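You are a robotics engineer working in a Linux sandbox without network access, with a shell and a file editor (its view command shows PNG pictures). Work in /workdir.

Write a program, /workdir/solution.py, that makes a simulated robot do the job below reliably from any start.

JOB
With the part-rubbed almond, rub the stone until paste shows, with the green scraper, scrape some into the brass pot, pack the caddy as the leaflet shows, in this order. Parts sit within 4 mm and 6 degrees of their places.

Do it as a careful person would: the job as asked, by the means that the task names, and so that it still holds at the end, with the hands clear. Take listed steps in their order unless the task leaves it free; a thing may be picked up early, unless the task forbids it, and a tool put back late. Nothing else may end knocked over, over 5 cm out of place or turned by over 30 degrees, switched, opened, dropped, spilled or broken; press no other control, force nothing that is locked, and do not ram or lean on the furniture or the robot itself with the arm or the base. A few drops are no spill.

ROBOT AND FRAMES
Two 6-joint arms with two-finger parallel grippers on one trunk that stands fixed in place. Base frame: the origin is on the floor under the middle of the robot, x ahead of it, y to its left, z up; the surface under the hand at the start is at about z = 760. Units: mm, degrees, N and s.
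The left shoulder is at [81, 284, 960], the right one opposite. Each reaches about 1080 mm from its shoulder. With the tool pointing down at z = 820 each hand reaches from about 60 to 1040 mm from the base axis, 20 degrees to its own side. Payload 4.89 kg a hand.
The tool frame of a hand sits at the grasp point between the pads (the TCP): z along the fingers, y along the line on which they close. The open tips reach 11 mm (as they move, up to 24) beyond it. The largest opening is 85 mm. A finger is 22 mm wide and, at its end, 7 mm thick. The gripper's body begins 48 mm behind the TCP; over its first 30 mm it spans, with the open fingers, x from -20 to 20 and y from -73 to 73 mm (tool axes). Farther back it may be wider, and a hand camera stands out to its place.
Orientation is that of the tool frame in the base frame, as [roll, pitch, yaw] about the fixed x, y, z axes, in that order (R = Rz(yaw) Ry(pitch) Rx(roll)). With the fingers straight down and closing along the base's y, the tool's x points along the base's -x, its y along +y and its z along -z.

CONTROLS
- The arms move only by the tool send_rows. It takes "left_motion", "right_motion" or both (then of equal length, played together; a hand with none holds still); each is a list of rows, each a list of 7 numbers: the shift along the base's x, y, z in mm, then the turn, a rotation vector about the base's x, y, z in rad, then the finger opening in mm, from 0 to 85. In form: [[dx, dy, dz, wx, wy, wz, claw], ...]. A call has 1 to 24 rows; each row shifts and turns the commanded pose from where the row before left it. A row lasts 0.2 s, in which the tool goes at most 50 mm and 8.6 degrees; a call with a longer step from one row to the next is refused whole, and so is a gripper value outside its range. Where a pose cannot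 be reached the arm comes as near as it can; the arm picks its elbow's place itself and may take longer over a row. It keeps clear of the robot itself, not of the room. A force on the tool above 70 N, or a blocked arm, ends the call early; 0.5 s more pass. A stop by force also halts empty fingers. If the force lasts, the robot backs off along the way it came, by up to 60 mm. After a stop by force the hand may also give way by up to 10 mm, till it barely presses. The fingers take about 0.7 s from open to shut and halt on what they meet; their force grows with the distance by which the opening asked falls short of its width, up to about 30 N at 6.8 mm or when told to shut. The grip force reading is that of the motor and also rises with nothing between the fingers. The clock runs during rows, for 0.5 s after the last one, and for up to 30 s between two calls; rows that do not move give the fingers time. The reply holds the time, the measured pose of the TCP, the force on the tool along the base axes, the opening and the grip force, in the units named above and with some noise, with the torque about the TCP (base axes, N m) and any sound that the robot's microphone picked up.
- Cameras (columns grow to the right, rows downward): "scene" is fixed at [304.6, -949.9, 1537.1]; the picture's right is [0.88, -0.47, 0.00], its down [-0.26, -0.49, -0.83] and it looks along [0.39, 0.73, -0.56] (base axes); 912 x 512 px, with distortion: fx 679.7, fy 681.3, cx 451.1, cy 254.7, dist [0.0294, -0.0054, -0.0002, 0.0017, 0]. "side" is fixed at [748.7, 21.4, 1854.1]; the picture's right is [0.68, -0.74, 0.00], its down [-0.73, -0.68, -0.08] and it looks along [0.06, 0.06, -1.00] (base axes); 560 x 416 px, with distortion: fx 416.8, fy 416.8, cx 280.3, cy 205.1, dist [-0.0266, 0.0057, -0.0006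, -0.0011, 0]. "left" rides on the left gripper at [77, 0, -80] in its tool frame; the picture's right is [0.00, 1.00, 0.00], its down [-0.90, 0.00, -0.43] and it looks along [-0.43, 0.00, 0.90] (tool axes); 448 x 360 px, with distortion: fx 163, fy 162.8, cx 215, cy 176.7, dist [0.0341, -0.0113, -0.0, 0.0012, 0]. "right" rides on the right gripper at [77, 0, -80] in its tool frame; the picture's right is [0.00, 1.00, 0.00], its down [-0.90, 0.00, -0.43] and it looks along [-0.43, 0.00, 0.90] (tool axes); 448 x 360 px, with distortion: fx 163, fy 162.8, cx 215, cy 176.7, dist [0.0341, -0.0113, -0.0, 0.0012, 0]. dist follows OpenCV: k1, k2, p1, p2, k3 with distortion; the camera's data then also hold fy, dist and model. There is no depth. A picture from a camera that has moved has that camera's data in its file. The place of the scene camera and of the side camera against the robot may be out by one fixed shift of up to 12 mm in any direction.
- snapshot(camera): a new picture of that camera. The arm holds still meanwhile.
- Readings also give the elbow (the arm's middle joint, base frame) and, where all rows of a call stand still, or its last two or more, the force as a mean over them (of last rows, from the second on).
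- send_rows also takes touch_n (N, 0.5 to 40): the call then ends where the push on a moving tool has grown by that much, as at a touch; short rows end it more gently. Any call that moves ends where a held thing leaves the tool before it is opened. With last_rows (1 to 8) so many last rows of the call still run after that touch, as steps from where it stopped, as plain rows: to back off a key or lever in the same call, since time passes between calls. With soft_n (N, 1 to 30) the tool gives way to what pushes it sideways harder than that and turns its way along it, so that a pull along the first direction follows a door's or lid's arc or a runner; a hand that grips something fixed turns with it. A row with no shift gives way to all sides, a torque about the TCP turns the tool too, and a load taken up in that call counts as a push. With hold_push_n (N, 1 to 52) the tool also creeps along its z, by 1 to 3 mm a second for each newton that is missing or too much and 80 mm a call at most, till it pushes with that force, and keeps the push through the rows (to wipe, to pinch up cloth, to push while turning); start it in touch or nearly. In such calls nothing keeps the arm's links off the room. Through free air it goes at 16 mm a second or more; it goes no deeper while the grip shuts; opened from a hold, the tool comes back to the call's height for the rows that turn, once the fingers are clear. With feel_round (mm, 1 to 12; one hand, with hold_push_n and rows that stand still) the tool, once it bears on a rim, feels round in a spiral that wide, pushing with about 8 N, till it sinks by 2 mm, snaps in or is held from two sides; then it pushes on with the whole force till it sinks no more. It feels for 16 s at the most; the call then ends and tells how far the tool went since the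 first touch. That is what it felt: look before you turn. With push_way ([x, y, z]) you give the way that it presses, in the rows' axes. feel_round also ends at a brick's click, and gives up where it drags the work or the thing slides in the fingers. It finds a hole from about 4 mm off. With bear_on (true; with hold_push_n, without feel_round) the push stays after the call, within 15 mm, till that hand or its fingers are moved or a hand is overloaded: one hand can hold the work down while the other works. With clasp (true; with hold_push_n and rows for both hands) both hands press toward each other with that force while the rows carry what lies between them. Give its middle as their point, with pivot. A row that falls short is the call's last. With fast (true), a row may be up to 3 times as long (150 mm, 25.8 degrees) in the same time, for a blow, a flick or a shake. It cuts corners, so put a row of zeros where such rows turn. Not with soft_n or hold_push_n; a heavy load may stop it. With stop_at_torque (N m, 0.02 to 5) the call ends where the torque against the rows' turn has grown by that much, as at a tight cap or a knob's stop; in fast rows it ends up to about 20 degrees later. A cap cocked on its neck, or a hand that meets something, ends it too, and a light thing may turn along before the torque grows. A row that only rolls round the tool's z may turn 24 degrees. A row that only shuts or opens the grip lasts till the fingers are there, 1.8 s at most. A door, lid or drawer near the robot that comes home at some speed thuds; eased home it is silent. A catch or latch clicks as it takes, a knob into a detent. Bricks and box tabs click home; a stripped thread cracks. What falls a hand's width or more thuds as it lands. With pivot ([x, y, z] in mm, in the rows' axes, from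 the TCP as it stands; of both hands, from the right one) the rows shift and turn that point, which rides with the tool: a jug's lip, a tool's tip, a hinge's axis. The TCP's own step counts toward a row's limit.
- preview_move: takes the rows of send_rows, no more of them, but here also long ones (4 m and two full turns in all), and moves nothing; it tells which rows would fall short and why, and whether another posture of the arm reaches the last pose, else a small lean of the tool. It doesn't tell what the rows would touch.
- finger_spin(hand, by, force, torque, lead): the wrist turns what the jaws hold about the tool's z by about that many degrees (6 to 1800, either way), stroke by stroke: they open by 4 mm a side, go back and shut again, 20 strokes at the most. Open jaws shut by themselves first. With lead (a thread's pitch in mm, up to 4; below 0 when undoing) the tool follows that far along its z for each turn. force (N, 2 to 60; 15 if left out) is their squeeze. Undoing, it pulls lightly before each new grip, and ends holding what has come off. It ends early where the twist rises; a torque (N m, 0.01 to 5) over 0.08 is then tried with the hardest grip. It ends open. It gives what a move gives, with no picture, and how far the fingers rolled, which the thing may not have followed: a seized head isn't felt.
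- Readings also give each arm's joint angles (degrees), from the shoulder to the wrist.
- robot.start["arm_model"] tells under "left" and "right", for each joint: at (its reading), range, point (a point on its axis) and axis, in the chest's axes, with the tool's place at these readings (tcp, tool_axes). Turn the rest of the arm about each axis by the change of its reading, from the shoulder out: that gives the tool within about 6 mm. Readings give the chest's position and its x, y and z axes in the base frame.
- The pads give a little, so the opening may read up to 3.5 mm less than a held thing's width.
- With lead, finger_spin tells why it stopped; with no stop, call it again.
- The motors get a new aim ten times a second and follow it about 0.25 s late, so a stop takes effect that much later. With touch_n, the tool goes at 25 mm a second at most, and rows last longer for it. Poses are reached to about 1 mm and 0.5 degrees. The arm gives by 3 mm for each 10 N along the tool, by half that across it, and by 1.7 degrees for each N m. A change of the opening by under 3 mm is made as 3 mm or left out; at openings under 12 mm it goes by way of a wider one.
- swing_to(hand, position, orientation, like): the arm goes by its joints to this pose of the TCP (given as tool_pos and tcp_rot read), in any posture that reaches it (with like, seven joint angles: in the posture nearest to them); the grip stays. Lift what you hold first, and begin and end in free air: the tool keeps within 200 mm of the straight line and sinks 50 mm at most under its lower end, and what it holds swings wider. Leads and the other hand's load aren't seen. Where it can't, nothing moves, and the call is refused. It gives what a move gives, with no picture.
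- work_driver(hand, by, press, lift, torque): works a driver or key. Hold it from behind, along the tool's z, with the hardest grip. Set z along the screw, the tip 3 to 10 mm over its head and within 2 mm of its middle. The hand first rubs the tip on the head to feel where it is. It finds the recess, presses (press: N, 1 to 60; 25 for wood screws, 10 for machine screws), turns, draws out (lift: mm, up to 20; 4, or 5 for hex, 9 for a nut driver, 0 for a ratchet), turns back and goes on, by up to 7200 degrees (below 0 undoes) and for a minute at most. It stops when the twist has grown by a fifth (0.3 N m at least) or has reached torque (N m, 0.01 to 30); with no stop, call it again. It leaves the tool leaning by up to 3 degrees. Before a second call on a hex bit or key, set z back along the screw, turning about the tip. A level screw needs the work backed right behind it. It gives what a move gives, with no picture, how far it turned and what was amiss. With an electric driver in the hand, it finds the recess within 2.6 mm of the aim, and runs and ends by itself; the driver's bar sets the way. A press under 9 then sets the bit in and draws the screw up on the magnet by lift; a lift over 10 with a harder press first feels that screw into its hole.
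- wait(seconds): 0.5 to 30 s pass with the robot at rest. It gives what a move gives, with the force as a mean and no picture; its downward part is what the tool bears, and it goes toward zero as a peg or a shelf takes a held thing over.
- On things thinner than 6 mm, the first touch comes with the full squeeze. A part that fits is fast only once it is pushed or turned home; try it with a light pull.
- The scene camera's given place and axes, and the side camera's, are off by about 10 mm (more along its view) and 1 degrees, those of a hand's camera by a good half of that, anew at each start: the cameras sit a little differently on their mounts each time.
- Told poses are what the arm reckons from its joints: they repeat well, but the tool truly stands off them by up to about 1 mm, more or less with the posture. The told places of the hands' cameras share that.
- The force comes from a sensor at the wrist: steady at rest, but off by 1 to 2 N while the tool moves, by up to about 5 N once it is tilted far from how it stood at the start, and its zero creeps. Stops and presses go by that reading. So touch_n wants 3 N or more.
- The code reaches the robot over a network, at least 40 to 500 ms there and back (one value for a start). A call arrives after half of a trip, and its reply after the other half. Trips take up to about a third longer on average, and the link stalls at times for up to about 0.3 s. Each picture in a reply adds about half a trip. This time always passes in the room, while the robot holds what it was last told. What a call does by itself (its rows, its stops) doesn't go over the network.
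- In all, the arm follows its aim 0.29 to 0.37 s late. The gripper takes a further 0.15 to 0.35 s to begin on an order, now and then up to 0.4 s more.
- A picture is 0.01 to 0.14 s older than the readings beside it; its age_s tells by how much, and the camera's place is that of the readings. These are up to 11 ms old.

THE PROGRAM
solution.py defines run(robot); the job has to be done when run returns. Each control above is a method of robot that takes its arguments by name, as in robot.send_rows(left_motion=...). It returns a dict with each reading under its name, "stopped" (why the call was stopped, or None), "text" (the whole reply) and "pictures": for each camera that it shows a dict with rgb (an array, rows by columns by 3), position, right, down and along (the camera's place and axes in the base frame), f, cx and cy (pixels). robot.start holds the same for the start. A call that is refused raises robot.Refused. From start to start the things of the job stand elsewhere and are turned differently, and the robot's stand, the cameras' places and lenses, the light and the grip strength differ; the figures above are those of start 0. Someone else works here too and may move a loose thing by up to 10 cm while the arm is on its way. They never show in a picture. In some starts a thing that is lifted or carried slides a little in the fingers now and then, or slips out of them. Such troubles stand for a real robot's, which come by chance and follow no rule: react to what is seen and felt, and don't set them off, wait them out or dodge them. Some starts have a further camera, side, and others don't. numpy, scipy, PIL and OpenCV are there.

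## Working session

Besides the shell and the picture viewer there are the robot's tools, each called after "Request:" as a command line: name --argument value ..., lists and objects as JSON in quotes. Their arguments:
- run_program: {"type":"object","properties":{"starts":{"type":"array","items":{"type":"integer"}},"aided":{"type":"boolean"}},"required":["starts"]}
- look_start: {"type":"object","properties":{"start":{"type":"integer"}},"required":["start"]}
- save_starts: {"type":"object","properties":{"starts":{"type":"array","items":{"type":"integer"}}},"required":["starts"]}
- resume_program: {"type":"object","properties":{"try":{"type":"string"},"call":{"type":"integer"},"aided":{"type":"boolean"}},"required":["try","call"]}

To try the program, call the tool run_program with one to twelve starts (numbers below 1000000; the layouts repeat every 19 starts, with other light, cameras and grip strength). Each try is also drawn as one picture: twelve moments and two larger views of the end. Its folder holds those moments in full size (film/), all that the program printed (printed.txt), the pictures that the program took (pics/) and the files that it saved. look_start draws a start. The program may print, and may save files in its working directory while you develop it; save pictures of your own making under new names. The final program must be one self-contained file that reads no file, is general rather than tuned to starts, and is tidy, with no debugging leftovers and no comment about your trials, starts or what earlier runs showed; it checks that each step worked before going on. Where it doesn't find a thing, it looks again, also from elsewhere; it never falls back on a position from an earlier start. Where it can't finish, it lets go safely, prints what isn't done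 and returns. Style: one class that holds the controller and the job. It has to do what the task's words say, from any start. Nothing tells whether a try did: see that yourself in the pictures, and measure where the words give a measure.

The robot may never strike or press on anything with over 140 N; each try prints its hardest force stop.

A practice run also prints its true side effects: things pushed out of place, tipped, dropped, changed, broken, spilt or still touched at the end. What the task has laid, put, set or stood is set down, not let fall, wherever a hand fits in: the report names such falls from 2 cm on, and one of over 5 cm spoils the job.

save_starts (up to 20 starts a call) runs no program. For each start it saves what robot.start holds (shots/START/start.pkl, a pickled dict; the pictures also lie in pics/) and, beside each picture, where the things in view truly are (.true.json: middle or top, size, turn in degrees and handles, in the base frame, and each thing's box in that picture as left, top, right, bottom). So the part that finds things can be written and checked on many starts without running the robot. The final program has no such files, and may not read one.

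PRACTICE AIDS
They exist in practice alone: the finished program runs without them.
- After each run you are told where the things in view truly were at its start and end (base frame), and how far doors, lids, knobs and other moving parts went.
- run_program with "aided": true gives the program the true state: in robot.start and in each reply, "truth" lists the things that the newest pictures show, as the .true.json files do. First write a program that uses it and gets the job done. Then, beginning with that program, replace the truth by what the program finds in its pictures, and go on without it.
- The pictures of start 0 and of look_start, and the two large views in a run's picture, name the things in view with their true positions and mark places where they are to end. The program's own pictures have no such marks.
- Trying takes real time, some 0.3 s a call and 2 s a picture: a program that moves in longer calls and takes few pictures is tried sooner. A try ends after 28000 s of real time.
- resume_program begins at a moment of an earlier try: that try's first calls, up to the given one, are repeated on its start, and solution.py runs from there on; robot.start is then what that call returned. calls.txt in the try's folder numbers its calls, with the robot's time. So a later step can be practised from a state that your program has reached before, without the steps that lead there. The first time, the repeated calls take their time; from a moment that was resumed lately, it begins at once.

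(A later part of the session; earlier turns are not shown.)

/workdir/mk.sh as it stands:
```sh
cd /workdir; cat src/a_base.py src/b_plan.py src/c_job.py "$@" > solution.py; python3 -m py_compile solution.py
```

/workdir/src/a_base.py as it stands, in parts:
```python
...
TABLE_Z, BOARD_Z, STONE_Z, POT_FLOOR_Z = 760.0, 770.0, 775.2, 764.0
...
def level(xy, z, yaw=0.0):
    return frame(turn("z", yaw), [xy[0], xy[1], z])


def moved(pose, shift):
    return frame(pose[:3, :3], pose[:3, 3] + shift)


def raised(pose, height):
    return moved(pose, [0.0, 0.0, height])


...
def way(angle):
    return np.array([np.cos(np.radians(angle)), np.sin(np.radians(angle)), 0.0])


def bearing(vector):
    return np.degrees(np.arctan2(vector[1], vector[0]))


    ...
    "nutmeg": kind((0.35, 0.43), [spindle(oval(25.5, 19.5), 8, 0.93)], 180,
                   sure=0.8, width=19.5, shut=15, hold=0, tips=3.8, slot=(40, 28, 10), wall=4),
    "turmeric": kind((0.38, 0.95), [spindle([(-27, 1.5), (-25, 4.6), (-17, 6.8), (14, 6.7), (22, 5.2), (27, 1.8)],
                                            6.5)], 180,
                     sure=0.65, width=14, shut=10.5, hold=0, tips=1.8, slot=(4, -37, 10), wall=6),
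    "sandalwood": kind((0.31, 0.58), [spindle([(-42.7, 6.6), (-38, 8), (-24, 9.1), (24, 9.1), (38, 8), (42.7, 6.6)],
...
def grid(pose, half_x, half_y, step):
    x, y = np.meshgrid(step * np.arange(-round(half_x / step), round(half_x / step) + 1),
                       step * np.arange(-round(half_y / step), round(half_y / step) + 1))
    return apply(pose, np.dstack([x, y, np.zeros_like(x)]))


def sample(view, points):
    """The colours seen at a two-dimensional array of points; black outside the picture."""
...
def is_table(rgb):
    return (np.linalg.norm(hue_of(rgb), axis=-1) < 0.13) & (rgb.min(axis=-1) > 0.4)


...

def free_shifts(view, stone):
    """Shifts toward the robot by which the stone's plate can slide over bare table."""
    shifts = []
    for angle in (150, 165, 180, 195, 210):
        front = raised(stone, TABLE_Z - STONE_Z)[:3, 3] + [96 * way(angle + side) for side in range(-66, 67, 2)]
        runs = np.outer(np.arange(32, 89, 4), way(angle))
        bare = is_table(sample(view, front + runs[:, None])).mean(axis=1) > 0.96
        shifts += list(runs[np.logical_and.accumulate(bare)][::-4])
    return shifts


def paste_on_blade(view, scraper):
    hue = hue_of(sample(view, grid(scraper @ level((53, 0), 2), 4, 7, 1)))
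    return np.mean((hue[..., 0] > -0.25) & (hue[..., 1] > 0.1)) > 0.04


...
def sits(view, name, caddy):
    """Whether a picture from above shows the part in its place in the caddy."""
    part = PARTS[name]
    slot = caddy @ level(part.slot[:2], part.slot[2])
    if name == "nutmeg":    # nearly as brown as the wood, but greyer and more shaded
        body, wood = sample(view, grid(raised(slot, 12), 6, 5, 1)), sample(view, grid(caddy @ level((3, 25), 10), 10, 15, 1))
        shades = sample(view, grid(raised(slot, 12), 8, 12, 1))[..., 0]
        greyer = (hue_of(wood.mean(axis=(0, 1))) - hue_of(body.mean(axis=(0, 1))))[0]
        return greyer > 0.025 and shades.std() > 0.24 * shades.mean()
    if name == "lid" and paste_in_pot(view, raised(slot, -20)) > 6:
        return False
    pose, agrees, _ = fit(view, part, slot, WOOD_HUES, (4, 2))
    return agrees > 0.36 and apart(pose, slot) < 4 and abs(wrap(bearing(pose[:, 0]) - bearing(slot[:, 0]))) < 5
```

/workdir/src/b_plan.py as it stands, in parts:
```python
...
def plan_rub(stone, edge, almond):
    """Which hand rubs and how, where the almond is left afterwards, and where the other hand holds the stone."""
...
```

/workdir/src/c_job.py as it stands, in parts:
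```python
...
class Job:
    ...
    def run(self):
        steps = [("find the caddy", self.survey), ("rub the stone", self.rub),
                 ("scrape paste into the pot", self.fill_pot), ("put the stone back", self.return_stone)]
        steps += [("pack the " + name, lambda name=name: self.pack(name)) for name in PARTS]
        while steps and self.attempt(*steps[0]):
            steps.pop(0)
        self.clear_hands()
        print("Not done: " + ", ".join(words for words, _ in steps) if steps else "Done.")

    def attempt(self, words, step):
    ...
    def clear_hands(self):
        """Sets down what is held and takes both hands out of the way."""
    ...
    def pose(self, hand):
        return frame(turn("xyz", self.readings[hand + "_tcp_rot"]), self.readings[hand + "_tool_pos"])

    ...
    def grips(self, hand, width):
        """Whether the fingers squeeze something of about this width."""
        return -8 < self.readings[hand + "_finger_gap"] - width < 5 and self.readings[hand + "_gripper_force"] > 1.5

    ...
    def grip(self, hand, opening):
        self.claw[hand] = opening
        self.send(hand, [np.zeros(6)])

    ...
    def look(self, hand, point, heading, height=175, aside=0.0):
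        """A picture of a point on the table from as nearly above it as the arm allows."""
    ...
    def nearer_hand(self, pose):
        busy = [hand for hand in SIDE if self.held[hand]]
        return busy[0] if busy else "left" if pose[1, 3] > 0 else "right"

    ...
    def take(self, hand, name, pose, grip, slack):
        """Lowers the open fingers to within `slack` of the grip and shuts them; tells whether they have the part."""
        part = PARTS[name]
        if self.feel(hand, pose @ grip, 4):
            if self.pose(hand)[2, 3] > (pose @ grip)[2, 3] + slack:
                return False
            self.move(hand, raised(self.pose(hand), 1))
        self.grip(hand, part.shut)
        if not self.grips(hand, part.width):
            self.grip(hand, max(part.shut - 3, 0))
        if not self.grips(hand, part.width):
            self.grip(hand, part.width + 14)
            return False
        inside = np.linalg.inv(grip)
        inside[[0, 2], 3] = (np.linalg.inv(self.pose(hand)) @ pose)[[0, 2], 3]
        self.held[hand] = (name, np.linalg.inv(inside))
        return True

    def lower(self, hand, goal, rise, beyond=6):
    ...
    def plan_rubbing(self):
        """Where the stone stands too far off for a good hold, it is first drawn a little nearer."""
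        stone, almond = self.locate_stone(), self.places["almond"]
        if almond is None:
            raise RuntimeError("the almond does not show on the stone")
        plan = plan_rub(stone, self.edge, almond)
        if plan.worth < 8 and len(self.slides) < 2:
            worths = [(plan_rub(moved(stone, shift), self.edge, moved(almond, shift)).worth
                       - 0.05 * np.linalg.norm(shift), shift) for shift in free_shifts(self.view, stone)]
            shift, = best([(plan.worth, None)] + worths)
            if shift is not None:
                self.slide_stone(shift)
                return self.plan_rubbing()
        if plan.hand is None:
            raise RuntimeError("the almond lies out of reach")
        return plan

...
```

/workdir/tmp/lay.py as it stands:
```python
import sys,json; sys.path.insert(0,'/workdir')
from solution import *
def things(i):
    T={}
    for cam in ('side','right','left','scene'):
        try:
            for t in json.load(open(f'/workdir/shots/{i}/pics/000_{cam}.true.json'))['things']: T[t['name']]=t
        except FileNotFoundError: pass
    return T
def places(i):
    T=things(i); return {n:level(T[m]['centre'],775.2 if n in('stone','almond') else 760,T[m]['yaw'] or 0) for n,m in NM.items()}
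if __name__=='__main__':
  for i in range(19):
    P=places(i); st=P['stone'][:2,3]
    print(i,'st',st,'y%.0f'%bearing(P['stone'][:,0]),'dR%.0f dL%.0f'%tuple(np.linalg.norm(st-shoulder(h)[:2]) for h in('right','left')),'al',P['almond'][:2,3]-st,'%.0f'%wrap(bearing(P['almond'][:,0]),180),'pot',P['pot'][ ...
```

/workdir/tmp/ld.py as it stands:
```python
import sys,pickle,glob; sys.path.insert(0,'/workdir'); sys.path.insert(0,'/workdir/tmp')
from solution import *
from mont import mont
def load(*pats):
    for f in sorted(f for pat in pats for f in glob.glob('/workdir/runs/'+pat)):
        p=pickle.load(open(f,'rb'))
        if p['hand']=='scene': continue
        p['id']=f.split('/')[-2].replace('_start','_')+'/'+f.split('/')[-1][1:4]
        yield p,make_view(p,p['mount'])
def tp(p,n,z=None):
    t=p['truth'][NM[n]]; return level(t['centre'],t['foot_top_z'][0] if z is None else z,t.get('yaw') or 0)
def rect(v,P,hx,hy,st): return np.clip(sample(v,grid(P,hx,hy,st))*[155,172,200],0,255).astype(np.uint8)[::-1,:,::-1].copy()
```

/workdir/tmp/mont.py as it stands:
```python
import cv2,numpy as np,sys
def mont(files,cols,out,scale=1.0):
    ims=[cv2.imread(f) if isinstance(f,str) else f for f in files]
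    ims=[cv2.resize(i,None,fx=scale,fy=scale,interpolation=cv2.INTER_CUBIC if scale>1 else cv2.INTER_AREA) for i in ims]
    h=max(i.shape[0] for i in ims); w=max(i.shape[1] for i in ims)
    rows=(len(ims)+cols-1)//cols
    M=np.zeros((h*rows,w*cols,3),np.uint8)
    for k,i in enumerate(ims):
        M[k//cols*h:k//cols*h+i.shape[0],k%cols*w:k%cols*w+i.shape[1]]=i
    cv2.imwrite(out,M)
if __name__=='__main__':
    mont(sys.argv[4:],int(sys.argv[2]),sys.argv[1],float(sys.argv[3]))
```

View /workdir/tmp/o.png

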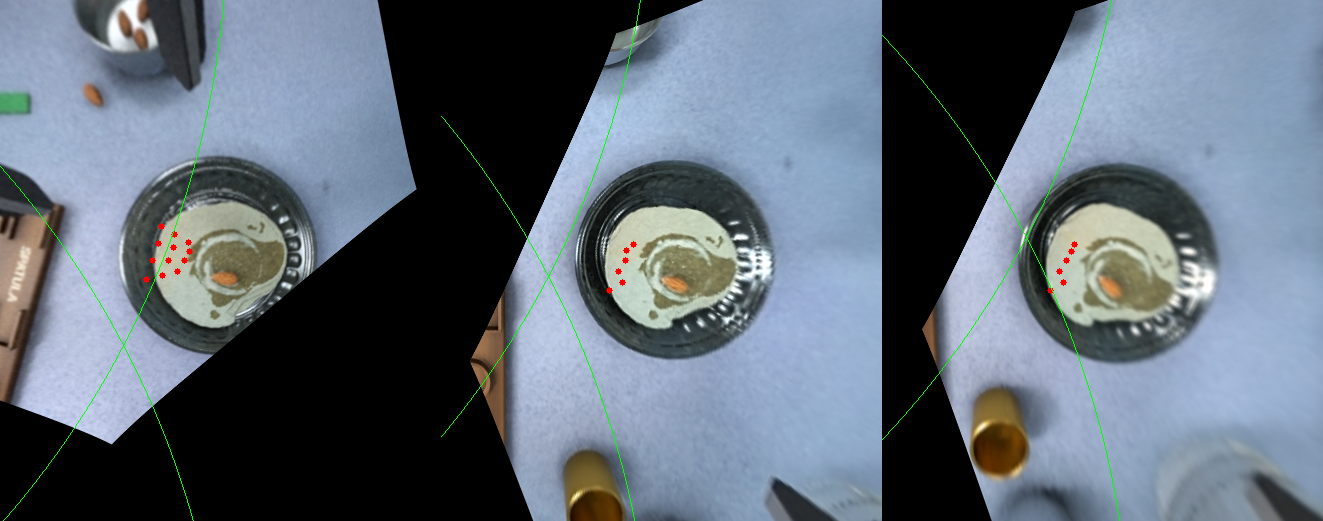

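```bash
cd /workdir && cp -r src src_old6 && python3 - <<'E'
import re
def sub(f,a,b):
    s=open(f).read(); assert s.count(a)==1,(f,a,s.count(a)); open(f,'w').write(s.replace(a,b))
A,C='src/a_base.py','src/c_job.py'
s=open(A).read()
i=s.index('def free_shifts'); j=s.index('def paste_on_blade')
s=s[:i]+'''def free_shifts(view, stone):
    """Shifts toward the robot by which the stone's plate can slide over bare table."""
    points = grid(level(stone[:2, 3], TABLE_Z), 240, 240, 2)
    plate = np.linalg.norm(points - points[120, 120], axis=2) < 108
    bare = ndimage.median_filter(is_table(sample(view, points)) | plate, 3)
    room, shifts = 2 * ndimage.distance_transform_edt(bare), []
    for angle in range(110, 251, 10):
        runs = np.outer(np.arange(32, 133, 4), way(angle))
        columns, rows, _ = np.int32(120.5 + runs / 2).T
        shifts += list(runs[np.logical_and.accumulate(room[rows, columns] > 93)][::-5])
    return shifts


'''+s[j:]
open(A,'w').write(s)
sub(A,'width=19.5, shut=15,','width=19.5, shut=16.8,')
sub(A,'width=14, shut=10.5,','width=14, shut=11.3,')
sub(A,'raised(slot, -20)) > 6','raised(slot, -20)) > 8')
sub(C,'''        if plan.worth < 8 and len(self.slides) < 2:
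            worths = [(plan_rub(moved(stone, shift), self.edge, moved(almond, shift)).worth
                       - 0.05 * np.linalg.norm(shift), shift) for shift in free_shifts(self.view, stone)]
''','''        if plan.worth < 8 and len(self.slides) < 2:
            view = self.look(self.nearer_hand(stone), stone[:3, 3] - [120, 0, 0], 0, 280)
            worths = [(plan_rub(moved(stone, shift), self.edge, moved(almond, shift)).worth
                       - 0.05 * np.linalg.norm(shift), shift) for shift in free_shifts(view, stone)]
''')
sub(C,'''        self.grip(hand, part.shut)
        if not self.grips(hand, part.width):
            self.grip(hand, max(part.shut - 3, 0))
        if not self.grips(hand, part.width):
            self.grip(hand, part.width + 14)
            return False
        inside = np.linalg.inv(grip)
        inside[[0, 2], 3] = (np.linalg.inv(self.pose(hand)) @ pose)[[0, 2], 3]
        self.held[hand] = (name, np.linalg.inv(inside))
        return True
''','''        for opening in (part.shut, max(part.shut - 1.5, 0)):
            self.grip(hand, opening)
            if self.grips(hand, part.width):
                inside = np.linalg.inv(grip)
                inside[[0, 2], 3] = (np.linalg.inv(self.pose(hand)) @ pose)[[0, 2], 3]
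                self.held[hand] = (name, np.linalg.inv(inside))
                return True
            self.grip(hand, part.width + 14)
        return False
''')
sub(C,'''        while steps and self.attempt(*steps[0]):
            steps.pop(0)
        self.clear_hands()
        print("Not done: " + ", ".join(words for words, _ in steps) if steps else "Done.")
''','''        undone, stuck = [], False
        for words, step in steps:
            if stuck or not self.attempt(words, step):
                undone.append(words)
                stuck = stuck or step != self.return_stone
        self.clear_hands()
        print("Not done: " + ", ".join(undone) if undone else "Done.")
''')
E
cat > src/z_plan.py <<'E'
PLAN={'*':12}; LIMIT=600
E
sh mk.sh src/z_dbg.py src/z_plan.py; cat runs/043_start12/printed.txt | tail -12 | cut -c1-300; cd tmp; python3 - <<'E'
from lay import *
import time
edge=np.array([60*way(a)[:2] for a in range(0,360,5)])
for i in (1,16,8):
    P=places(i)
    for sh in ((-60,100),(-60,115),(-60,-70),(-60,-30),(-45,-26),(-50,90),(-70,40)):
        t=time.time(); s=np.r_[sh,0]; p=plan_rub(moved(level(P['stone'][:2,3],STONE_Z),s),edge,moved(P['almond'],s)); print(i,sh,p.hand,getattr(p,'lean',0),'%.0f'%p.worth,'%.2fs'%(time.time()-t))
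E
```

```text
NUT shut 17 gap 19.2 F 9.5 before 2 gripped 2 lifted 2 down 2 tilt 0
NUT shut 15 gap 19.2 F 16.3 before 1 gripped 1 lifted 1 down 1 tilt 0
NUT shut 15 gap 18.8 F 17.8 before 1 gripped 1 lifted 1 down 1 tilt 0
NUT shut 13.5 gap 18.0 F 21.7 before 0 gripped 0 lifted 0 down 0 tilt 0
NUT shut 15 gap 18.0 F 11.9 before -0 gripped -0 lifted -0 down -0 tilt 0
the nutmeg slipped out of the fingers
the nutmeg is not to be seen
1 (-60, 100) left 0 9 0.13s
1 (-60, 115) left 0 9 0.12s
1 (-60, -70) right 12 -9 0.28s
1 (-60, -30) right 18 -21 0.28s
1 (-45, -26) left 18 -31 0.18s
1 (-50, 90) left 6 1 0.13s
1 (-70, 40) left 6 1 0.13s
16 (-60, 100) left 0 12 0.18s
16 (-60, 115) left 0 12 0.18s
16 (-60, -70) right 0 15 0.31s
16 (-60, -30) right 0 15 0.31s
16 (-45, -26) right 9 -3 0.34s
16 (-50, 90) left 0 7 0.18s
16 (-70, 40) left 0 7 0.25s
8 (-60, 100) left 0 12 0.18s
8 (-60, 115) left 0 12 0.18s
8 (-60, -70) right 0 15 0.24s
8 (-60, -30) right 6 3 0.33s
8 (-45, -26) left 12 -11 0.30s
8 (-50, 90) left 0 12 0.18s
8 (-70, 40) left 0 12 0.22s
```

```bash
cd /workdir && cat > src/z_plan.py <<'E'
PLAN={'*':-10}; LIMIT=600
E
sh mk.sh src/z_dbg.py src/z_plan.py
```

```text
(no output)
```

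Request:
run_program --starts '[20,35,27,22,25,37]' --aided true

```text
start 20: the program ran to its end; ended at 607 s after 319 calls; force stops 0; side effects: none; picture: runs/044_start20/film.png
truly, at the start (base frame, mm): part-rubbed almond middle [973.0, 1.0, 779.0], turned 157.0 degrees; rubbing stone middle [974.0, 16.0, 769.0], turned -81.0 degrees; green scraper middle [736.0, 148.0, 767.0], turned -174.0 degrees; brass pot middle [899.0, -197.0, 773.0], turned -91.0 degrees; teak caddy middle [758.0, -52.0, 769.0], turned -90.0 degrees; face-pack spatula middle [769.0, -372.0, 764.0], turned 163.0 degrees; sandalwood stick middle [716.0, 233.0, 768.0], turned -10.0 degrees; turmeric root middle [742.0, 297.0, 767.0], turned 19.0 degrees; nutmeg middle [722.0, 349.0, 769.0], turned 7.0 degrees; pot lid middle [848.0, -283.0, 773.0], turned -81.0 degrees; almond middle [856.0, 332.0, 764.0], turned 36.0 degrees; almond middle [867.0, 185.0, 764.0], turned -44.0 degrees; left table drawer middle [739.0, 272.0, 645.0], slid to 0.0 (shut 0.0, open 300.0); almond middle [895.0, 253.0, 768.0], turned 111.0 degrees; wide steel bowl middle [910.0, 251.0, 776.0], turned -84.0 degrees; almond middle [911.0, 267.0, 768.0], turned 86.0 degrees
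truly, at the end (base frame, mm): part-rubbed almond middle [978.0, 40.0, 779.0], turned 160.0 degrees; rubbing stone middle [971.0, 17.0, 769.0], turned -85.0 degrees; green scraper middle [760.0, 26.0, 777.0], turned -90.0 degrees; brass pot middle [769.0, -160.0, 783.0], turned -92.0 degrees; teak caddy middle [758.0, -52.0, 769.0], turned -90.0 degrees; face-pack spatula middle [800.0, 21.0, 774.0], turned -90.0 degrees; sandalwood stick middle [722.0, 44.0, 778.0], turned -90.0 degrees; turmeric root middle [721.0, -56.0, 777.0], turned -90.0 degrees; nutmeg middle [785.0, -92.0, 779.0], turned -93.0 degrees; pot lid middle [768.0, -160.0, 803.0], turned -81.0 degrees
truly, parts that move: left table drawer slides from 0 (shut) to 300 (open) mm: 0 at the start, 0 to 0 on the way, 0 at the end; right table drawer slides from 0 (shut) to 300 (open) mm: 0 at the start, 0 to 0 on the way, 0 at the end
Done.

start 35: the program ran to its end; ended at 687 s after 297 calls; force stops 0; side effects: none; picture: runs/044_start35/film.png
truly, at the start (base frame, mm): part-rubbed almond middle [932.0, -36.0, 779.0], turned 136.0 degrees; rubbing stone middle [937.0, -23.0, 769.0], turned -102.0 degrees; green scraper middle [684.0, 169.0, 767.0], turned 6.0 degrees; brass pot middle [832.0, -174.0, 773.0], turned -98.0 degrees; teak caddy middle [709.0, -25.0, 769.0], turned -87.0 degrees; face-pack spatula middle [728.0, -348.0, 764.0], turned 178.0 degrees; sandalwood stick middle [717.0, 234.0, 768.0], turned 22.0 degrees; turmeric root middle [744.0, 306.0, 767.0], turned 9.0 degrees; nutmeg middle [682.0, 336.0, 769.0], turned 18.0 degrees; pot lid middle [733.0, -226.0, 773.0], turned -93.0 degrees; small steel bowl middle [870.0, -285.0, 775.0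], turned -90.0 degrees; almond middle [817.0, 184.0, 764.0], turned -50.0 degrees; almond middle [822.0, 331.0, 764.0], turned 30.0 degrees; teaspoon middle [881.0, -415.0, 767.0], turned -4.0 degrees; almond middle [852.0, 249.0, 768.0], turned 105.0 degrees; wide steel bowl middle [867.0, 245.0, 776.0], turned -90.0 degrees
truly, at the end (base frame, mm): part-rubbed almond middle [918.0, -53.0, 779.0], turned 140.0 degrees; rubbing stone middle [937.0, -24.0, 769.0], turned -102.0 degrees; green scraper middle [707.0, 54.0, 777.0], turned -87.0 degrees; brass pot middle [726.0, -131.0, 783.0], turned -99.0 degrees; teak caddy middle [709.0, -25.0, 769.0], turned -87.0 degrees; face-pack spatula middle [746.0, 52.0, 774.0], turned -87.0 degrees; sandalwood stick middle [667.0, 68.0, 778.0], turned -87.0 degrees; turmeric root middle [672.0, -30.0, 777.0], turned -87.0 degrees; nutmeg middle [741.0, -63.0, 779.0], turned -86.0 degrees; pot lid middle [727.0, -132.0, 803.0], turned -92.0 degrees
truly, parts that move: right table drawer slides from 0 (shut) to 300 (open) mm: 0 at the start, 0 to 0 on the way, 0 at the end; left table drawer slides from 0 (shut) to 300 (open) mm: 0 at the start, 0 to 0 on the way, 0 at the end
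Trying to pack the scraper: the scraper slipped out of the fingers
Done.

start 27: the program ran to its end; ended at 664 s after 302 calls; force stops 0; side effects: none; picture: runs/044_start27/film.png
truly, at the start (base frame, mm): part-rubbed almond middle [933.0, -2.0, 779.0], turned 143.0 degrees; rubbing stone middle [937.0, 12.0, 769.0], turned -95.0 degrees; green scraper middle [657.0, 200.0, 767.0], turned 0.0 degrees; brass pot middle [809.0, -135.0, 773.0], turned -100.0 degrees; teak caddy middle [676.0, -18.0, 769.0], turned -84.0 degrees; face-pack spatula middle [683.0, -356.0, 764.0], turned -155.0 degrees; sandalwood stick middle [701.0, 253.0, 768.0], turned 10.0 degrees; turmeric root middle [731.0, 310.0, 767.0], turned -33.0 degrees; nutmeg middle [716.0, 366.0, 769.0], turned 0.0 degrees; pot lid middle [685.0, -228.0, 773.0], turned -97.0 degrees; almond middle [829.0, 337.0, 764.0], turned 29.0 degrees; almond middle [856.0, 253.0, 768.0], turned 104.0 degrees; almond middle [820.0, 190.0, 764.0], turned -51.0 degrees; wide steel bowl middle [872.0, 250.0, 776.0], turned -91.0 degrees; almond middle [875.0, 265.0, 768.0], turned 79.0 degrees; almond middle [871.0, 236.0, 768.0], turned -71.0 degrees
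truly, at the end (base frame, mm): part-rubbed almond middle [917.0, -21.0, 779.0], turned 147.0 degrees; rubbing stone middle [934.0, 11.0, 769.0], turned -95.0 degrees; green scraper middle [669.0, 61.0, 777.0], turned -84.0 degrees; brass pot middle [699.0, -124.0, 783.0], turned -100.0 degrees; teak caddy middle [676.0, -18.0, 769.0], turned -84.0 degrees; face-pack spatula middle [709.0, 60.0, 774.0], turned -83.0 degrees; sandalwood stick middle [629.0, 73.0, 778.0], turned -84.0 degrees; turmeric root middle [639.0, -27.0, 777.0], turned -83.0 degrees; nutmeg middle [708.0, -54.0, 779.0], turned -85.0 degrees; pot lid middle [699.0, -124.0, 803.0], turned -97.0 degrees
truly, parts that move: left table drawer slides from 0 (shut) to 300 (open) mm: 0 at the start, 0 to 0 on the way, 0 at the end
Done.

start 22: the program ran to its end; ended at 624 s after 313 calls; force stops 0; side effects: none; picture: runs/044_start22/film.png
truly, at the start (base frame, mm): part-rubbed almond middle [887.0, -77.0, 779.0], turned 121.0 degrees; rubbing stone middle [896.0, -65.0, 769.0], turned -117.0 degrees; green scraper middle [672.0, 77.0, 767.0], turned 172.0 degrees; brass pot middle [805.0, -251.0, 773.0], turned -83.0 degrees; teak caddy middle [659.0, -120.0, 769.0], turned -106.0 degrees; face-pack spatula middle [574.0, -424.0, 764.0], turned -93.0 degrees; sandalwood stick middle [688.0, 165.0, 768.0], turned 15.0 degrees; turmeric root middle [704.0, 234.0, 767.0], turned -3.0 degrees; nutmeg middle [685.0, 288.0, 769.0], turned 12.0 degrees; pot lid middle [695.0, -333.0, 773.0], turned -84.0 degrees; small steel bowl middle [808.0, -370.0, 775.0], turned -95.0 degrees; almond middle [798.0, 101.0, 764.0], turned -55.0 degrees; right table drawer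 middle [636.0, -416.0, 645.0], slid to 0.0 (shut 0.0, open 300.0); almond middle [816.0, 247.0, 764.0], turned 25.0 degrees; almond middle [838.0, 163.0, 768.0], turned 100.0 degrees; wide steel bowl middle [853.0, 158.0, 776.0], turned -95.0 degrees
truly, at the end (base frame, mm): part-rubbed almond middle [869.0, -89.0, 779.0], turned 126.0 degrees; rubbing stone middle [894.0, -65.0, 769.0], turned -122.0 degrees; green scraper middle [684.0, -46.0, 777.0], turned -106.0 degrees; brass pot middle [640.0, -228.0, 783.0], turned -83.0 degrees; teak caddy middle [659.0, -120.0, 769.0], turned -106.0 degrees; face-pack spatula middle [719.0, -61.0, 774.0], turned -106.0 degrees; sandalwood stick middle [650.0, -18.0, 778.0], turned -106.0 degrees; turmeric root middle [622.0, -114.0, 777.0], turned -106.0 degrees; nutmeg middle [675.0, -167.0, 779.0], turned -107.0 degrees; pot lid middle [641.0, -228.0, 803.0], turned -82.0 degrees; sponge middle [792.0, -745.0, 776.0]; lid middle [845.0, -589.0, 800.0], turned -95.0 degrees; right table drawer middle [636.0, -416.0, 645.0], slid to 0.0 (shut 0.0, open 300.0); little glass jar middle [845.0, -589.0, 781.0], turned -95.0 degrees; teaspoon middle [807.0, -501.0, 767.0], turned -9.0 degrees
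truly, parts that move: right table drawer slides from 0 (shut) to 300 (open) mm: 0 at the start, 0 to 0 on the way, 0 at the end
Done.

start 25: the program ran to its end; ended at 637 s after 266 calls; force stops 0; side effects: none; picture: runs/044_start25/film.png
truly, at the start (base frame, mm): part-rubbed almond middle [886.0, -241.0, 779.0], turned 152.0 degrees; rubbing stone middle [887.0, -227.0, 769.0], turned -86.0 degrees; green scraper middle [631.0, -20.0, 767.0], turned -6.0 degrees; brass pot middle [791.0, -370.0, 773.0], turned -94.0 degrees; teak caddy middle [604.0, -221.0, 769.0], turned -60.0 degrees; face-pack spatula middle [614.0, -547.0, 764.0], turned 13.0 degrees; sandalwood stick middle [644.0, 42.0, 768.0], turned -158.0 degrees; turmeric root middle [692.0, 118.0, 767.0], turned -23.0 degrees; nutmeg middle [660.0, 177.0, 769.0], turned -11.0 degrees; pot lid middle [628.0, -462.0, 773.0], turned -88.0 degrees; small steel bowl middle [795.0, -486.0, 775.0], turned -94.0 degrees; almond middle [775.0, -14.0, 764.0], turned -54.0 degrees; almond middle [790.0, 132.0, 764.0], turned 26.0 degrees; almond middle [814.0, 48.0, 768.0], turned 101.0 degrees; wide steel bowl middle [829.0, 43.0, 776.0], turned -94.0 degrees; almond middle [829.0, 29.0, 768.0], turned -74.0 degrees
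truly, at the end (base frame, mm): part-rubbed almond middle [877.0, -260.0, 779.0], turned 155.0 degrees; rubbing stone middle [888.0, -227.0, 769.0], turned -86.0 degrees; green scraper middle [566.0, -151.0, 777.0], turned -60.0 degrees; brass pot middle [668.0, -308.0, 783.0], turned -95.0 degrees; teak caddy middle [604.0, -221.0, 769.0], turned -60.0 degrees; face-pack spatula middle [602.0, -135.0, 774.0], turned -60.0 degrees; sandalwood stick middle [523.0, -156.0, 778.0], turned 120.0 degrees; turmeric root middle [575.0, -244.0, 777.0], turned -60.0 degrees; nutmeg middle [648.0, -240.0, 779.0], turned -61.0 degrees; pot lid middle [668.0, -308.0, 803.0], turned -88.0 degrees; right table drawer middle [623.0, -534.0, 645.0], slid to 0.0 (shut 0.0, open 300.0); small steel bowl middle [795.0, -486.0, 775.0], turned -94.0 degrees; teaspoon middle [796.0, -616.0, 767.0], turned -8.0 degrees; lid middle [836.0, -704.0, 800.0], turned -94.0 degrees; little glass jar middle [836.0, -704.0, 781.0], turned -94.0 degrees
truly, parts that move: right table drawer slides from 0 (shut) to 300 (open) mm: 0 at the start, 0 to 0 on the way, 0 at the end
Done.

start 37: the program ran to its end; ended at 552 s after 258 calls; force stops 0; side effects: none; picture: runs/044_start37/film.png
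truly, at the start (base frame, mm): part-rubbed almond middle [904.0, -156.0, 779.0], turned 144.0 degrees; rubbing stone middle [908.0, -142.0, 769.0], turned -94.0 degrees; green scraper middle [713.0, 49.0, 767.0], turned 1.0 degrees; brass pot middle [877.0, -282.0, 773.0], turned -103.0 degrees; teak caddy middle [720.0, -129.0, 769.0], turned -87.0 degrees; face-pack spatula middle [720.0, -485.0, 764.0], turned -96.0 degrees; sandalwood stick middle [734.0, 109.0, 768.0], turned 149.0 degrees; turmeric root middle [728.0, 169.0, 767.0], turned -7.0 degrees; nutmeg middle [735.0, 241.0, 769.0], turned -13.0 degrees; pot lid middle [724.0, -364.0, 773.0], turned -100.0 degrees; almond middle [826.0, 212.0, 764.0], turned 31.0 degrees; almond middle [823.0, 65.0, 764.0], turned -49.0 degrees; almond middle [857.0, 130.0, 768.0], turned 106.0 degrees; wide steel bowl middle [872.0, 127.0, 776.0], turned -89.0 degrees; almond middle [873.0, 113.0, 768.0], turned -69.0 degrees; almond middle [875.0, 143.0, 768.0], turned 81.0 degrees
truly, at the end (base frame, mm): part-rubbed almond middle [891.0, -172.0, 779.0], turned 147.0 degrees; rubbing stone middle [909.0, -142.0, 769.0], turned -94.0 degrees; green scraper middle [720.0, -50.0, 777.0], turned -88.0 degrees; brass pot middle [738.0, -236.0, 783.0], turned -102.0 degrees; teak caddy middle [720.0, -129.0, 769.0], turned -87.0 degrees; face-pack spatula middle [758.0, -53.0, 774.0], turned -88.0 degrees; sandalwood stick middle [679.0, -35.0, 778.0], turned 92.0 degrees; turmeric root middle [684.0, -135.0, 777.0], turned -87.0 degrees; nutmeg middle [751.0, -168.0, 779.0], turned -90.0 degrees; pot lid middle [737.0, -236.0, 803.0], turned -100.0 degrees; right table drawer middle [714.0, -466.0, 645.0], slid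 to 0.0 (shut 0.0, open 300.0)
truly, parts that move: right table drawer slides from 0 (shut) to 300 (open) mm: 0 at the start, 0 to 0 on the way, 0 at the end
Done.
```

```bash
cd /workdir/tmp && python3 - <<'E'
from lay import *
for n in ('sandalwood','turmeric','nutmeg','scraper','spatula','caddy'):
    print(n,[int(bearing(places(i)[n][:,0])) for i in range(19)])
print(things(0)['sandalwood stick'],things(0)['turmeric root'],things(0)['nutmeg'],things(0)['green scraper'],things(0)['brass pot'],sep='\n')
from ld import *
rows=[]
for n in ('sandalwood','turmeric','nutmeg'):
  ims=[];seen=set()
  for p,v in load('044_*/v*pick*'):
    P=tp(p,n)
    if np.linalg.norm(P[:2,3]-p['tool'][:2,3])<15 and p['id'][:6] not in seen:
        seen.add(p['id'][:6]); ims.append(rect(v,raised(P,10),52,20,0.25))
  rows.append(np.vstack(ims[:6]))
cv2.imwrite('o.png',np.hstack(rows))
E
```

```text
sandalwood [15, -9, 10, 15, 7, -21, -158, 150, 9, 13, 31, -163, 6, 177, 178, 13, 22, 8, 149]
turmeric [26, 19, 23, -3, 33, 7, -23, 19, -33, -12, -3, -17, -15, 5, 10, -21, 9, -5, -7]
nutmeg [-7, 7, -27, 12, 23, -29, -10, -18, 0, -8, 5, -9, 13, -15, 12, -13, 18, -4, -13]
scraper [0, -174, -13, 172, -9, 1, -6, -3, 0, 167, -9, -153, 95, 155, 168, -179, 6, 13, 1]
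spatula [83, 163, -4, -92, 106, 154, 13, -169, -155, -29, 173, 8, 95, 0, 4, -61, 178, -109, -96]
caddy [-106, -89, 71, -106, -70, 105, -59, -127, -84, -89, -111, -88, -99, -113, -89, -92, -87, -97, -87]
{'name': 'sandalwood stick', 'centre': [670.0, 304.0, 768.0], 'size': [85.0, 19.0, 17.0], 'yaw': 15.0, 'tilt': 0, 'foot_top_z': [760.0, 777.0], 'box': [298, 210, 335, 230]}
{'name': 'turmeric root', 'centre': [709.0, 370.0, 767.0], 'size': [54.0, 15.0, 13.0], 'yaw': 26.0, 'tilt': 0, 'foot_top_z': [760.0, 773.0], 'box': [314, 197, 333, 210]}
{'name': 'nutmeg', 'centre': [697.0, 415.0, 769.0], 'size': [26.0, 20.0, 17.0], 'yaw': -7.0, 'tilt': 0, 'foot_top_z': [760.0, 777.0], 'box': [306, 191, 318, 199]}
{'name': 'green scraper', 'centre': [708.0, 241.0, 767.0], 'size': [120.0, 20.0, 14.0], 'yaw': 0.0, 'tilt': 0, 'foot_top_z': [760.0, 774.0], 'box': [316, 222, 372, 239]}
{'name': 'brass pot', 'centre': [893.0, -111.0, 773.0], 'size': [52.0, 52.0, 26.0], 'yaw': -72.0, 'tilt': 0, 'foot_top_z': [760.0, 786.0], 'box': [494, 275, 523, 302]}
```

View /workdir/tmp/o.png

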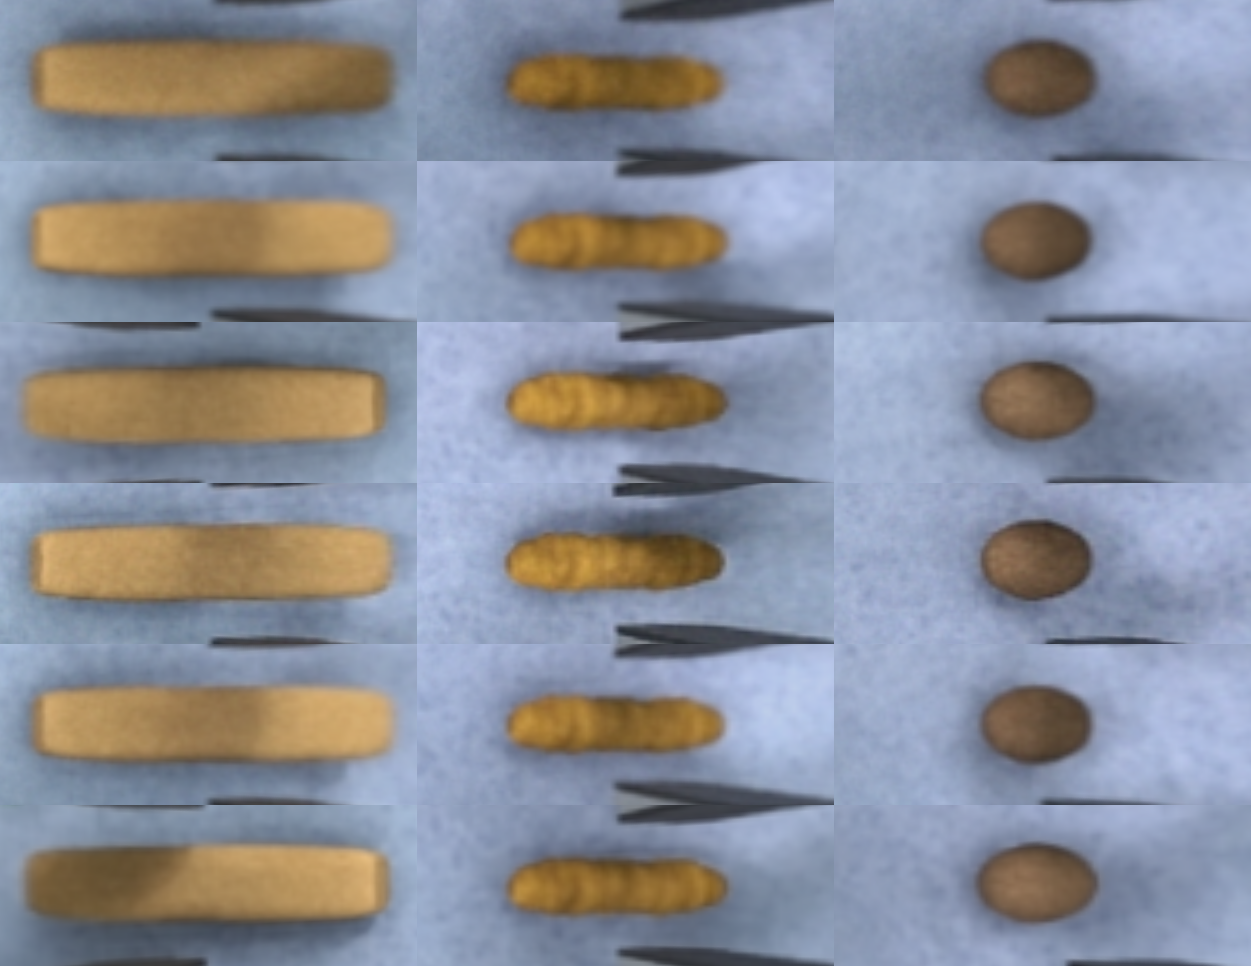

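```bash
cd /workdir && for s in 20 35 27 22 25 37; do echo == $s; grep -v '^     ' runs/044_start$s/log.txt | cut -c1-120 | grep -E 'plan|paste_in|FAIL|!!|slide_|PACKED|retrieve|sits False|high [3-9]' | uniq; done; grep -n -A60 "pack \['scraper'\]" runs/044_start35/log.txt | cut -c1-140 | head -60
```

```text
== 20
[26 t54] slide_stone []
  plan left 9 340 -5 [917.   78.3]
   paste_in_pot 12.27031279816994
[174 t379] slide_stone []
  PACKED pot off [ 0. -1.] yaw -2.0 foot 0.0 tilt 0
  high 4.2
  high 5.5
   paste_in_pot 3.1915382432114616
  PACKED lid off [ 0. -2.] yaw 9.0 foot 0.0 tilt 0
  PACKED nutmeg off [ 0. -1.] yaw -3.0 foot 0.0 tilt 0
  PACKED turmeric off [-0.  0.] yaw 0.0 foot 0.0 tilt 0
  PACKED sandalwood off [-0.  1.] yaw 0.0 foot 0.0 tilt 0
  PACKED scraper off [0. 0.] yaw 0.0 foot 0.0 tilt 0
  PACKED spatula off [2. 1.] yaw 0.0 foot 0.0 tilt 0
== 35
[27 t68] slide_stone []
  plan right 0 319 15 [885.4 -62.9]
   paste_in_pot 15.736743355948496
  high 9.8
[151 t419] slide_stone []
  PACKED pot off [-1.3 -0.6] yaw -12.0 foot 0.0 tilt 0
   paste_in_pot 4.886025119029199
  PACKED lid off [-0.2  0.4] yaw -5.0 foot 0.0 tilt 0
  PACKED nutmeg off [-0.4  2. ] yaw 1.0 foot 0.0 tilt 0
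  PACKED turmeric off [-0.9 -0.2] yaw 0.0 foot 0.0 tilt 0
  PACKED sandalwood off [ 0.9 -0.1] yaw 0.0 foot 0.0 tilt 0
  !! 256 [] stopped in row 4 (left hand): the held thing left the tool; the commanded pose is now the measured one
  FAIL 256 the scraper slipped out of the fingers
  PACKED scraper off [-1.   0.1] yaw 0.0 foot 0.0 tilt 0
  PACKED spatula off [ 0. -0.] yaw 0.0 foot 0.0 tilt 0
== 27
[27 t57] slide_stone []
[36 t98] slide_stone []
  plan right 0 326 15 [862.  -17.2]
   paste_in_pot 15.222667215103916
[157 t418] slide_stone []
  PACKED pot off [-0.3 -1.2] yaw -16.0 foot 0.0 tilt 0
   paste_in_pot 3.949327084834294
  PACKED lid off [-0.2 -0.2] yaw -13.0 foot 0.0 tilt 0
  PACKED nutmeg off [-0.9  0.1] yaw -1.0 foot 0.0 tilt 0
  PACKED turmeric off [ 1.1 -0.7] yaw 1.0 foot 0.0 tilt 0
  PACKED sandalwood off [ 0.6 -0.2] yaw 0.0 foot 0.0 tilt 0
  PACKED scraper off [-1.3 -0.7] yaw 0.0 foot 0.0 tilt 0
  PACKED spatula off [ 0.9 -0. ] yaw 1.0 foot 0.0 tilt 0
== 22
[26 t56] slide_stone []
  plan right 0 124 14 [865.5 -59. ]
   paste_in_pot 14.183506197980657
  high 3.2
[154 t374] slide_stone []
  PACKED pot off [ 0.1 -0.8] yaw 23.0 foot 0.0 tilt 0
   paste_in_pot 3.949327084834294
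  PACKED lid off [-0.2  0.2] yaw 24.0 foot 0.0 tilt 0
  PACKED nutmeg off [-0.2  0.1] yaw -1.0 foot 0.0 tilt 0
  PACKED turmeric off [ 0.4 -0.2] yaw 0.0 foot 0.0 tilt 0
  PACKED sandalwood off [0.4 0.2] yaw 0.0 foot 0.0 tilt 0
  PACKED scraper off [-0.   1.6] yaw 0.0 foot 0.0 tilt 0
  high 4.9
  high 4.4
  high 4.1
  high 3.9
  high 3.7
  high 3.5
  PACKED spatula off [1.7 0.4] yaw 0.0 foot 0.0 tilt 0
== 25
  plan right 0 335 15 [ 884.6 -225.7]
   paste_in_pot 14.27299292922217
  PACKED pot off [-0.7 -0.1] yaw -35.0 foot 0.0 tilt 0
   paste_in_pot 3.2410224072142872
  PACKED lid off [-0.7 -0.1] yaw -28.0 foot 0.0 tilt 0
  PACKED nutmeg off [-1.5  0.6] yaw -1.0 foot 0.0 tilt 0
  PACKED turmeric off [1.4 0.4] yaw 0.0 foot 0.0 tilt 0
  PACKED sandalwood off [-0.8 -0.6] yaw -180.0 foot 0.0 tilt 0
  PACKED scraper off [-1.6  0.1] yaw 0.0 foot 0.0 tilt 0
  PACKED spatula off [-0.5  0.3] yaw 0.0 foot 0.0 tilt 0
== 37
  plan right 0 326 15 [ 905.6 -141.6]
   paste_in_pot 15.138795132120961
  PACKED pot off [-0.2  0.4] yaw -15.0 foot 0.0 tilt 0
   paste_in_pot 0.0
  PACKED lid off [-0.3 -0.6] yaw -13.0 foot 0.0 tilt 0
  PACKED nutmeg off [0.6 0.9] yaw -3.0 foot 0.0 tilt 0
  PACKED turmeric off [0.1 0.7] yaw 0.0 foot 0.0 tilt 0
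  PACKED sandalwood off [-0.  1.] yaw 179.0 foot 0.0 tilt 0
  PACKED scraper off [-0.9  2.1] yaw -1.0 foot 0.0 tilt 0
  PACKED spatula off [1.1 0.9] yaw -1.0 foot 0.0 tilt 0
193:[247 t591] pack ['scraper']
194-[247 t591] pick ['scraper']
195-  found 249 scraper off [-1.3  0.1] yaw 0.1 foot 0.0 tilt 0 
196-     253 [677.4, 168.2, 785.8] [0.1, 0.6, 0.3] 28.1 0.0 
197-     254 [677.4, 168.2, 785.7] [-0.1, 0.5, 0.1] 13.9 26.0 
198-   take True
199-  !! 256 [] stopped in row 4 (left hand): the held thing left the tool; the commanded pose is now the measured one
200-  FAIL 256 the scraper slipped out of the fingers
201:[258 t612] pack ['scraper']
202-[258 t612] pick ['scraper']
203-  found 262 scraper off [-1.2 -0.2] yaw 0.1 foot 0.0 tilt 0 
204-     267 [676.2, 151.5, 786.9] [0.1, 0.6, 0.1] 28.1 0.0 
205-     268 [675.8, 151.4, 786.7] [-0.2, 0.5, -0.4] 13.9 25.8 
206-   take True
207-   271 caddy off [-0.1 -0. ] yaw 0.0 foot 0.0 tilt 0
208-  in hand scraper off [-0.9 -0.1] yaw -0.2 foot -0.5 tilt 1
209-     273 [706.7, 61.5, 796.7] [0.4, 0.0, 1.0] 13.9 25.7 touch
210-  high 0.0
211-   sits True
212-   check True
213-  PACKED scraper off [-1.   0.1] yaw 0.0 foot 0.0 tilt 0
214-[278 t645] pack ['spatula']
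215-[278 t645] pick ['spatula']
216-  found 281 spatula off [ 1.3 -0.4] yaw -0.5 foot 0.0 tilt 0 
217-     285 [737.5, -348.9, 785.2] [-1.0, 0.3, -0.7] 24.8 0.1 
218-     286 [737.5, -348.8, 785.2] [-0.7, 0.2, -0.2] 11.2 18.4 
219-   take True
220-   289 caddy off [-1.  -0.9] yaw -0.2 foot 0.0 tilt 0
221-  in hand spatula off [-0.4 -0.7] yaw 0.0 foot 0.0 tilt 0
222-     291 [746.4, 59.8, 795.2] [-0.9, -0.1, 0.7] 10.9 18.4 touch
223-  high -0.0
224-   sits True
225-   check True
226-  PACKED spatula off [ 0. -0.] yaw 0.0 foot 0.0 tilt 0
```

```bash
cd /workdir/tmp && python3 - <<'E'
from ld import *
rows=[]
for s in (20,22,25,27,35,37):
  L=list(load(f'044_start{s}/v*locate_stone*')); A=list(load(f'044_start{s}/v*see_almond*'))
  n0=int(A[0][0]['id'][-3:]); before=[x for x in L if int(x[0]['id'][-3:])<n0][-1]; after=[x for x in L if int(x[0]['id'][-3:])>n0]
  ims=[]
  for p,v in (before,A[1],A[-1],after[0],after[-1]):
    im=rect(v,tp(p,'stone',775.2),62,48,0.5); cv2.putText(im,p['id'],(2,12),0,0.45,(0,0,255)); ims.append(im)
  rows.append(np.hstack(ims))
cv2.imwrite('o.png',np.vstack(rows))
E
```

```text
(no output)
```

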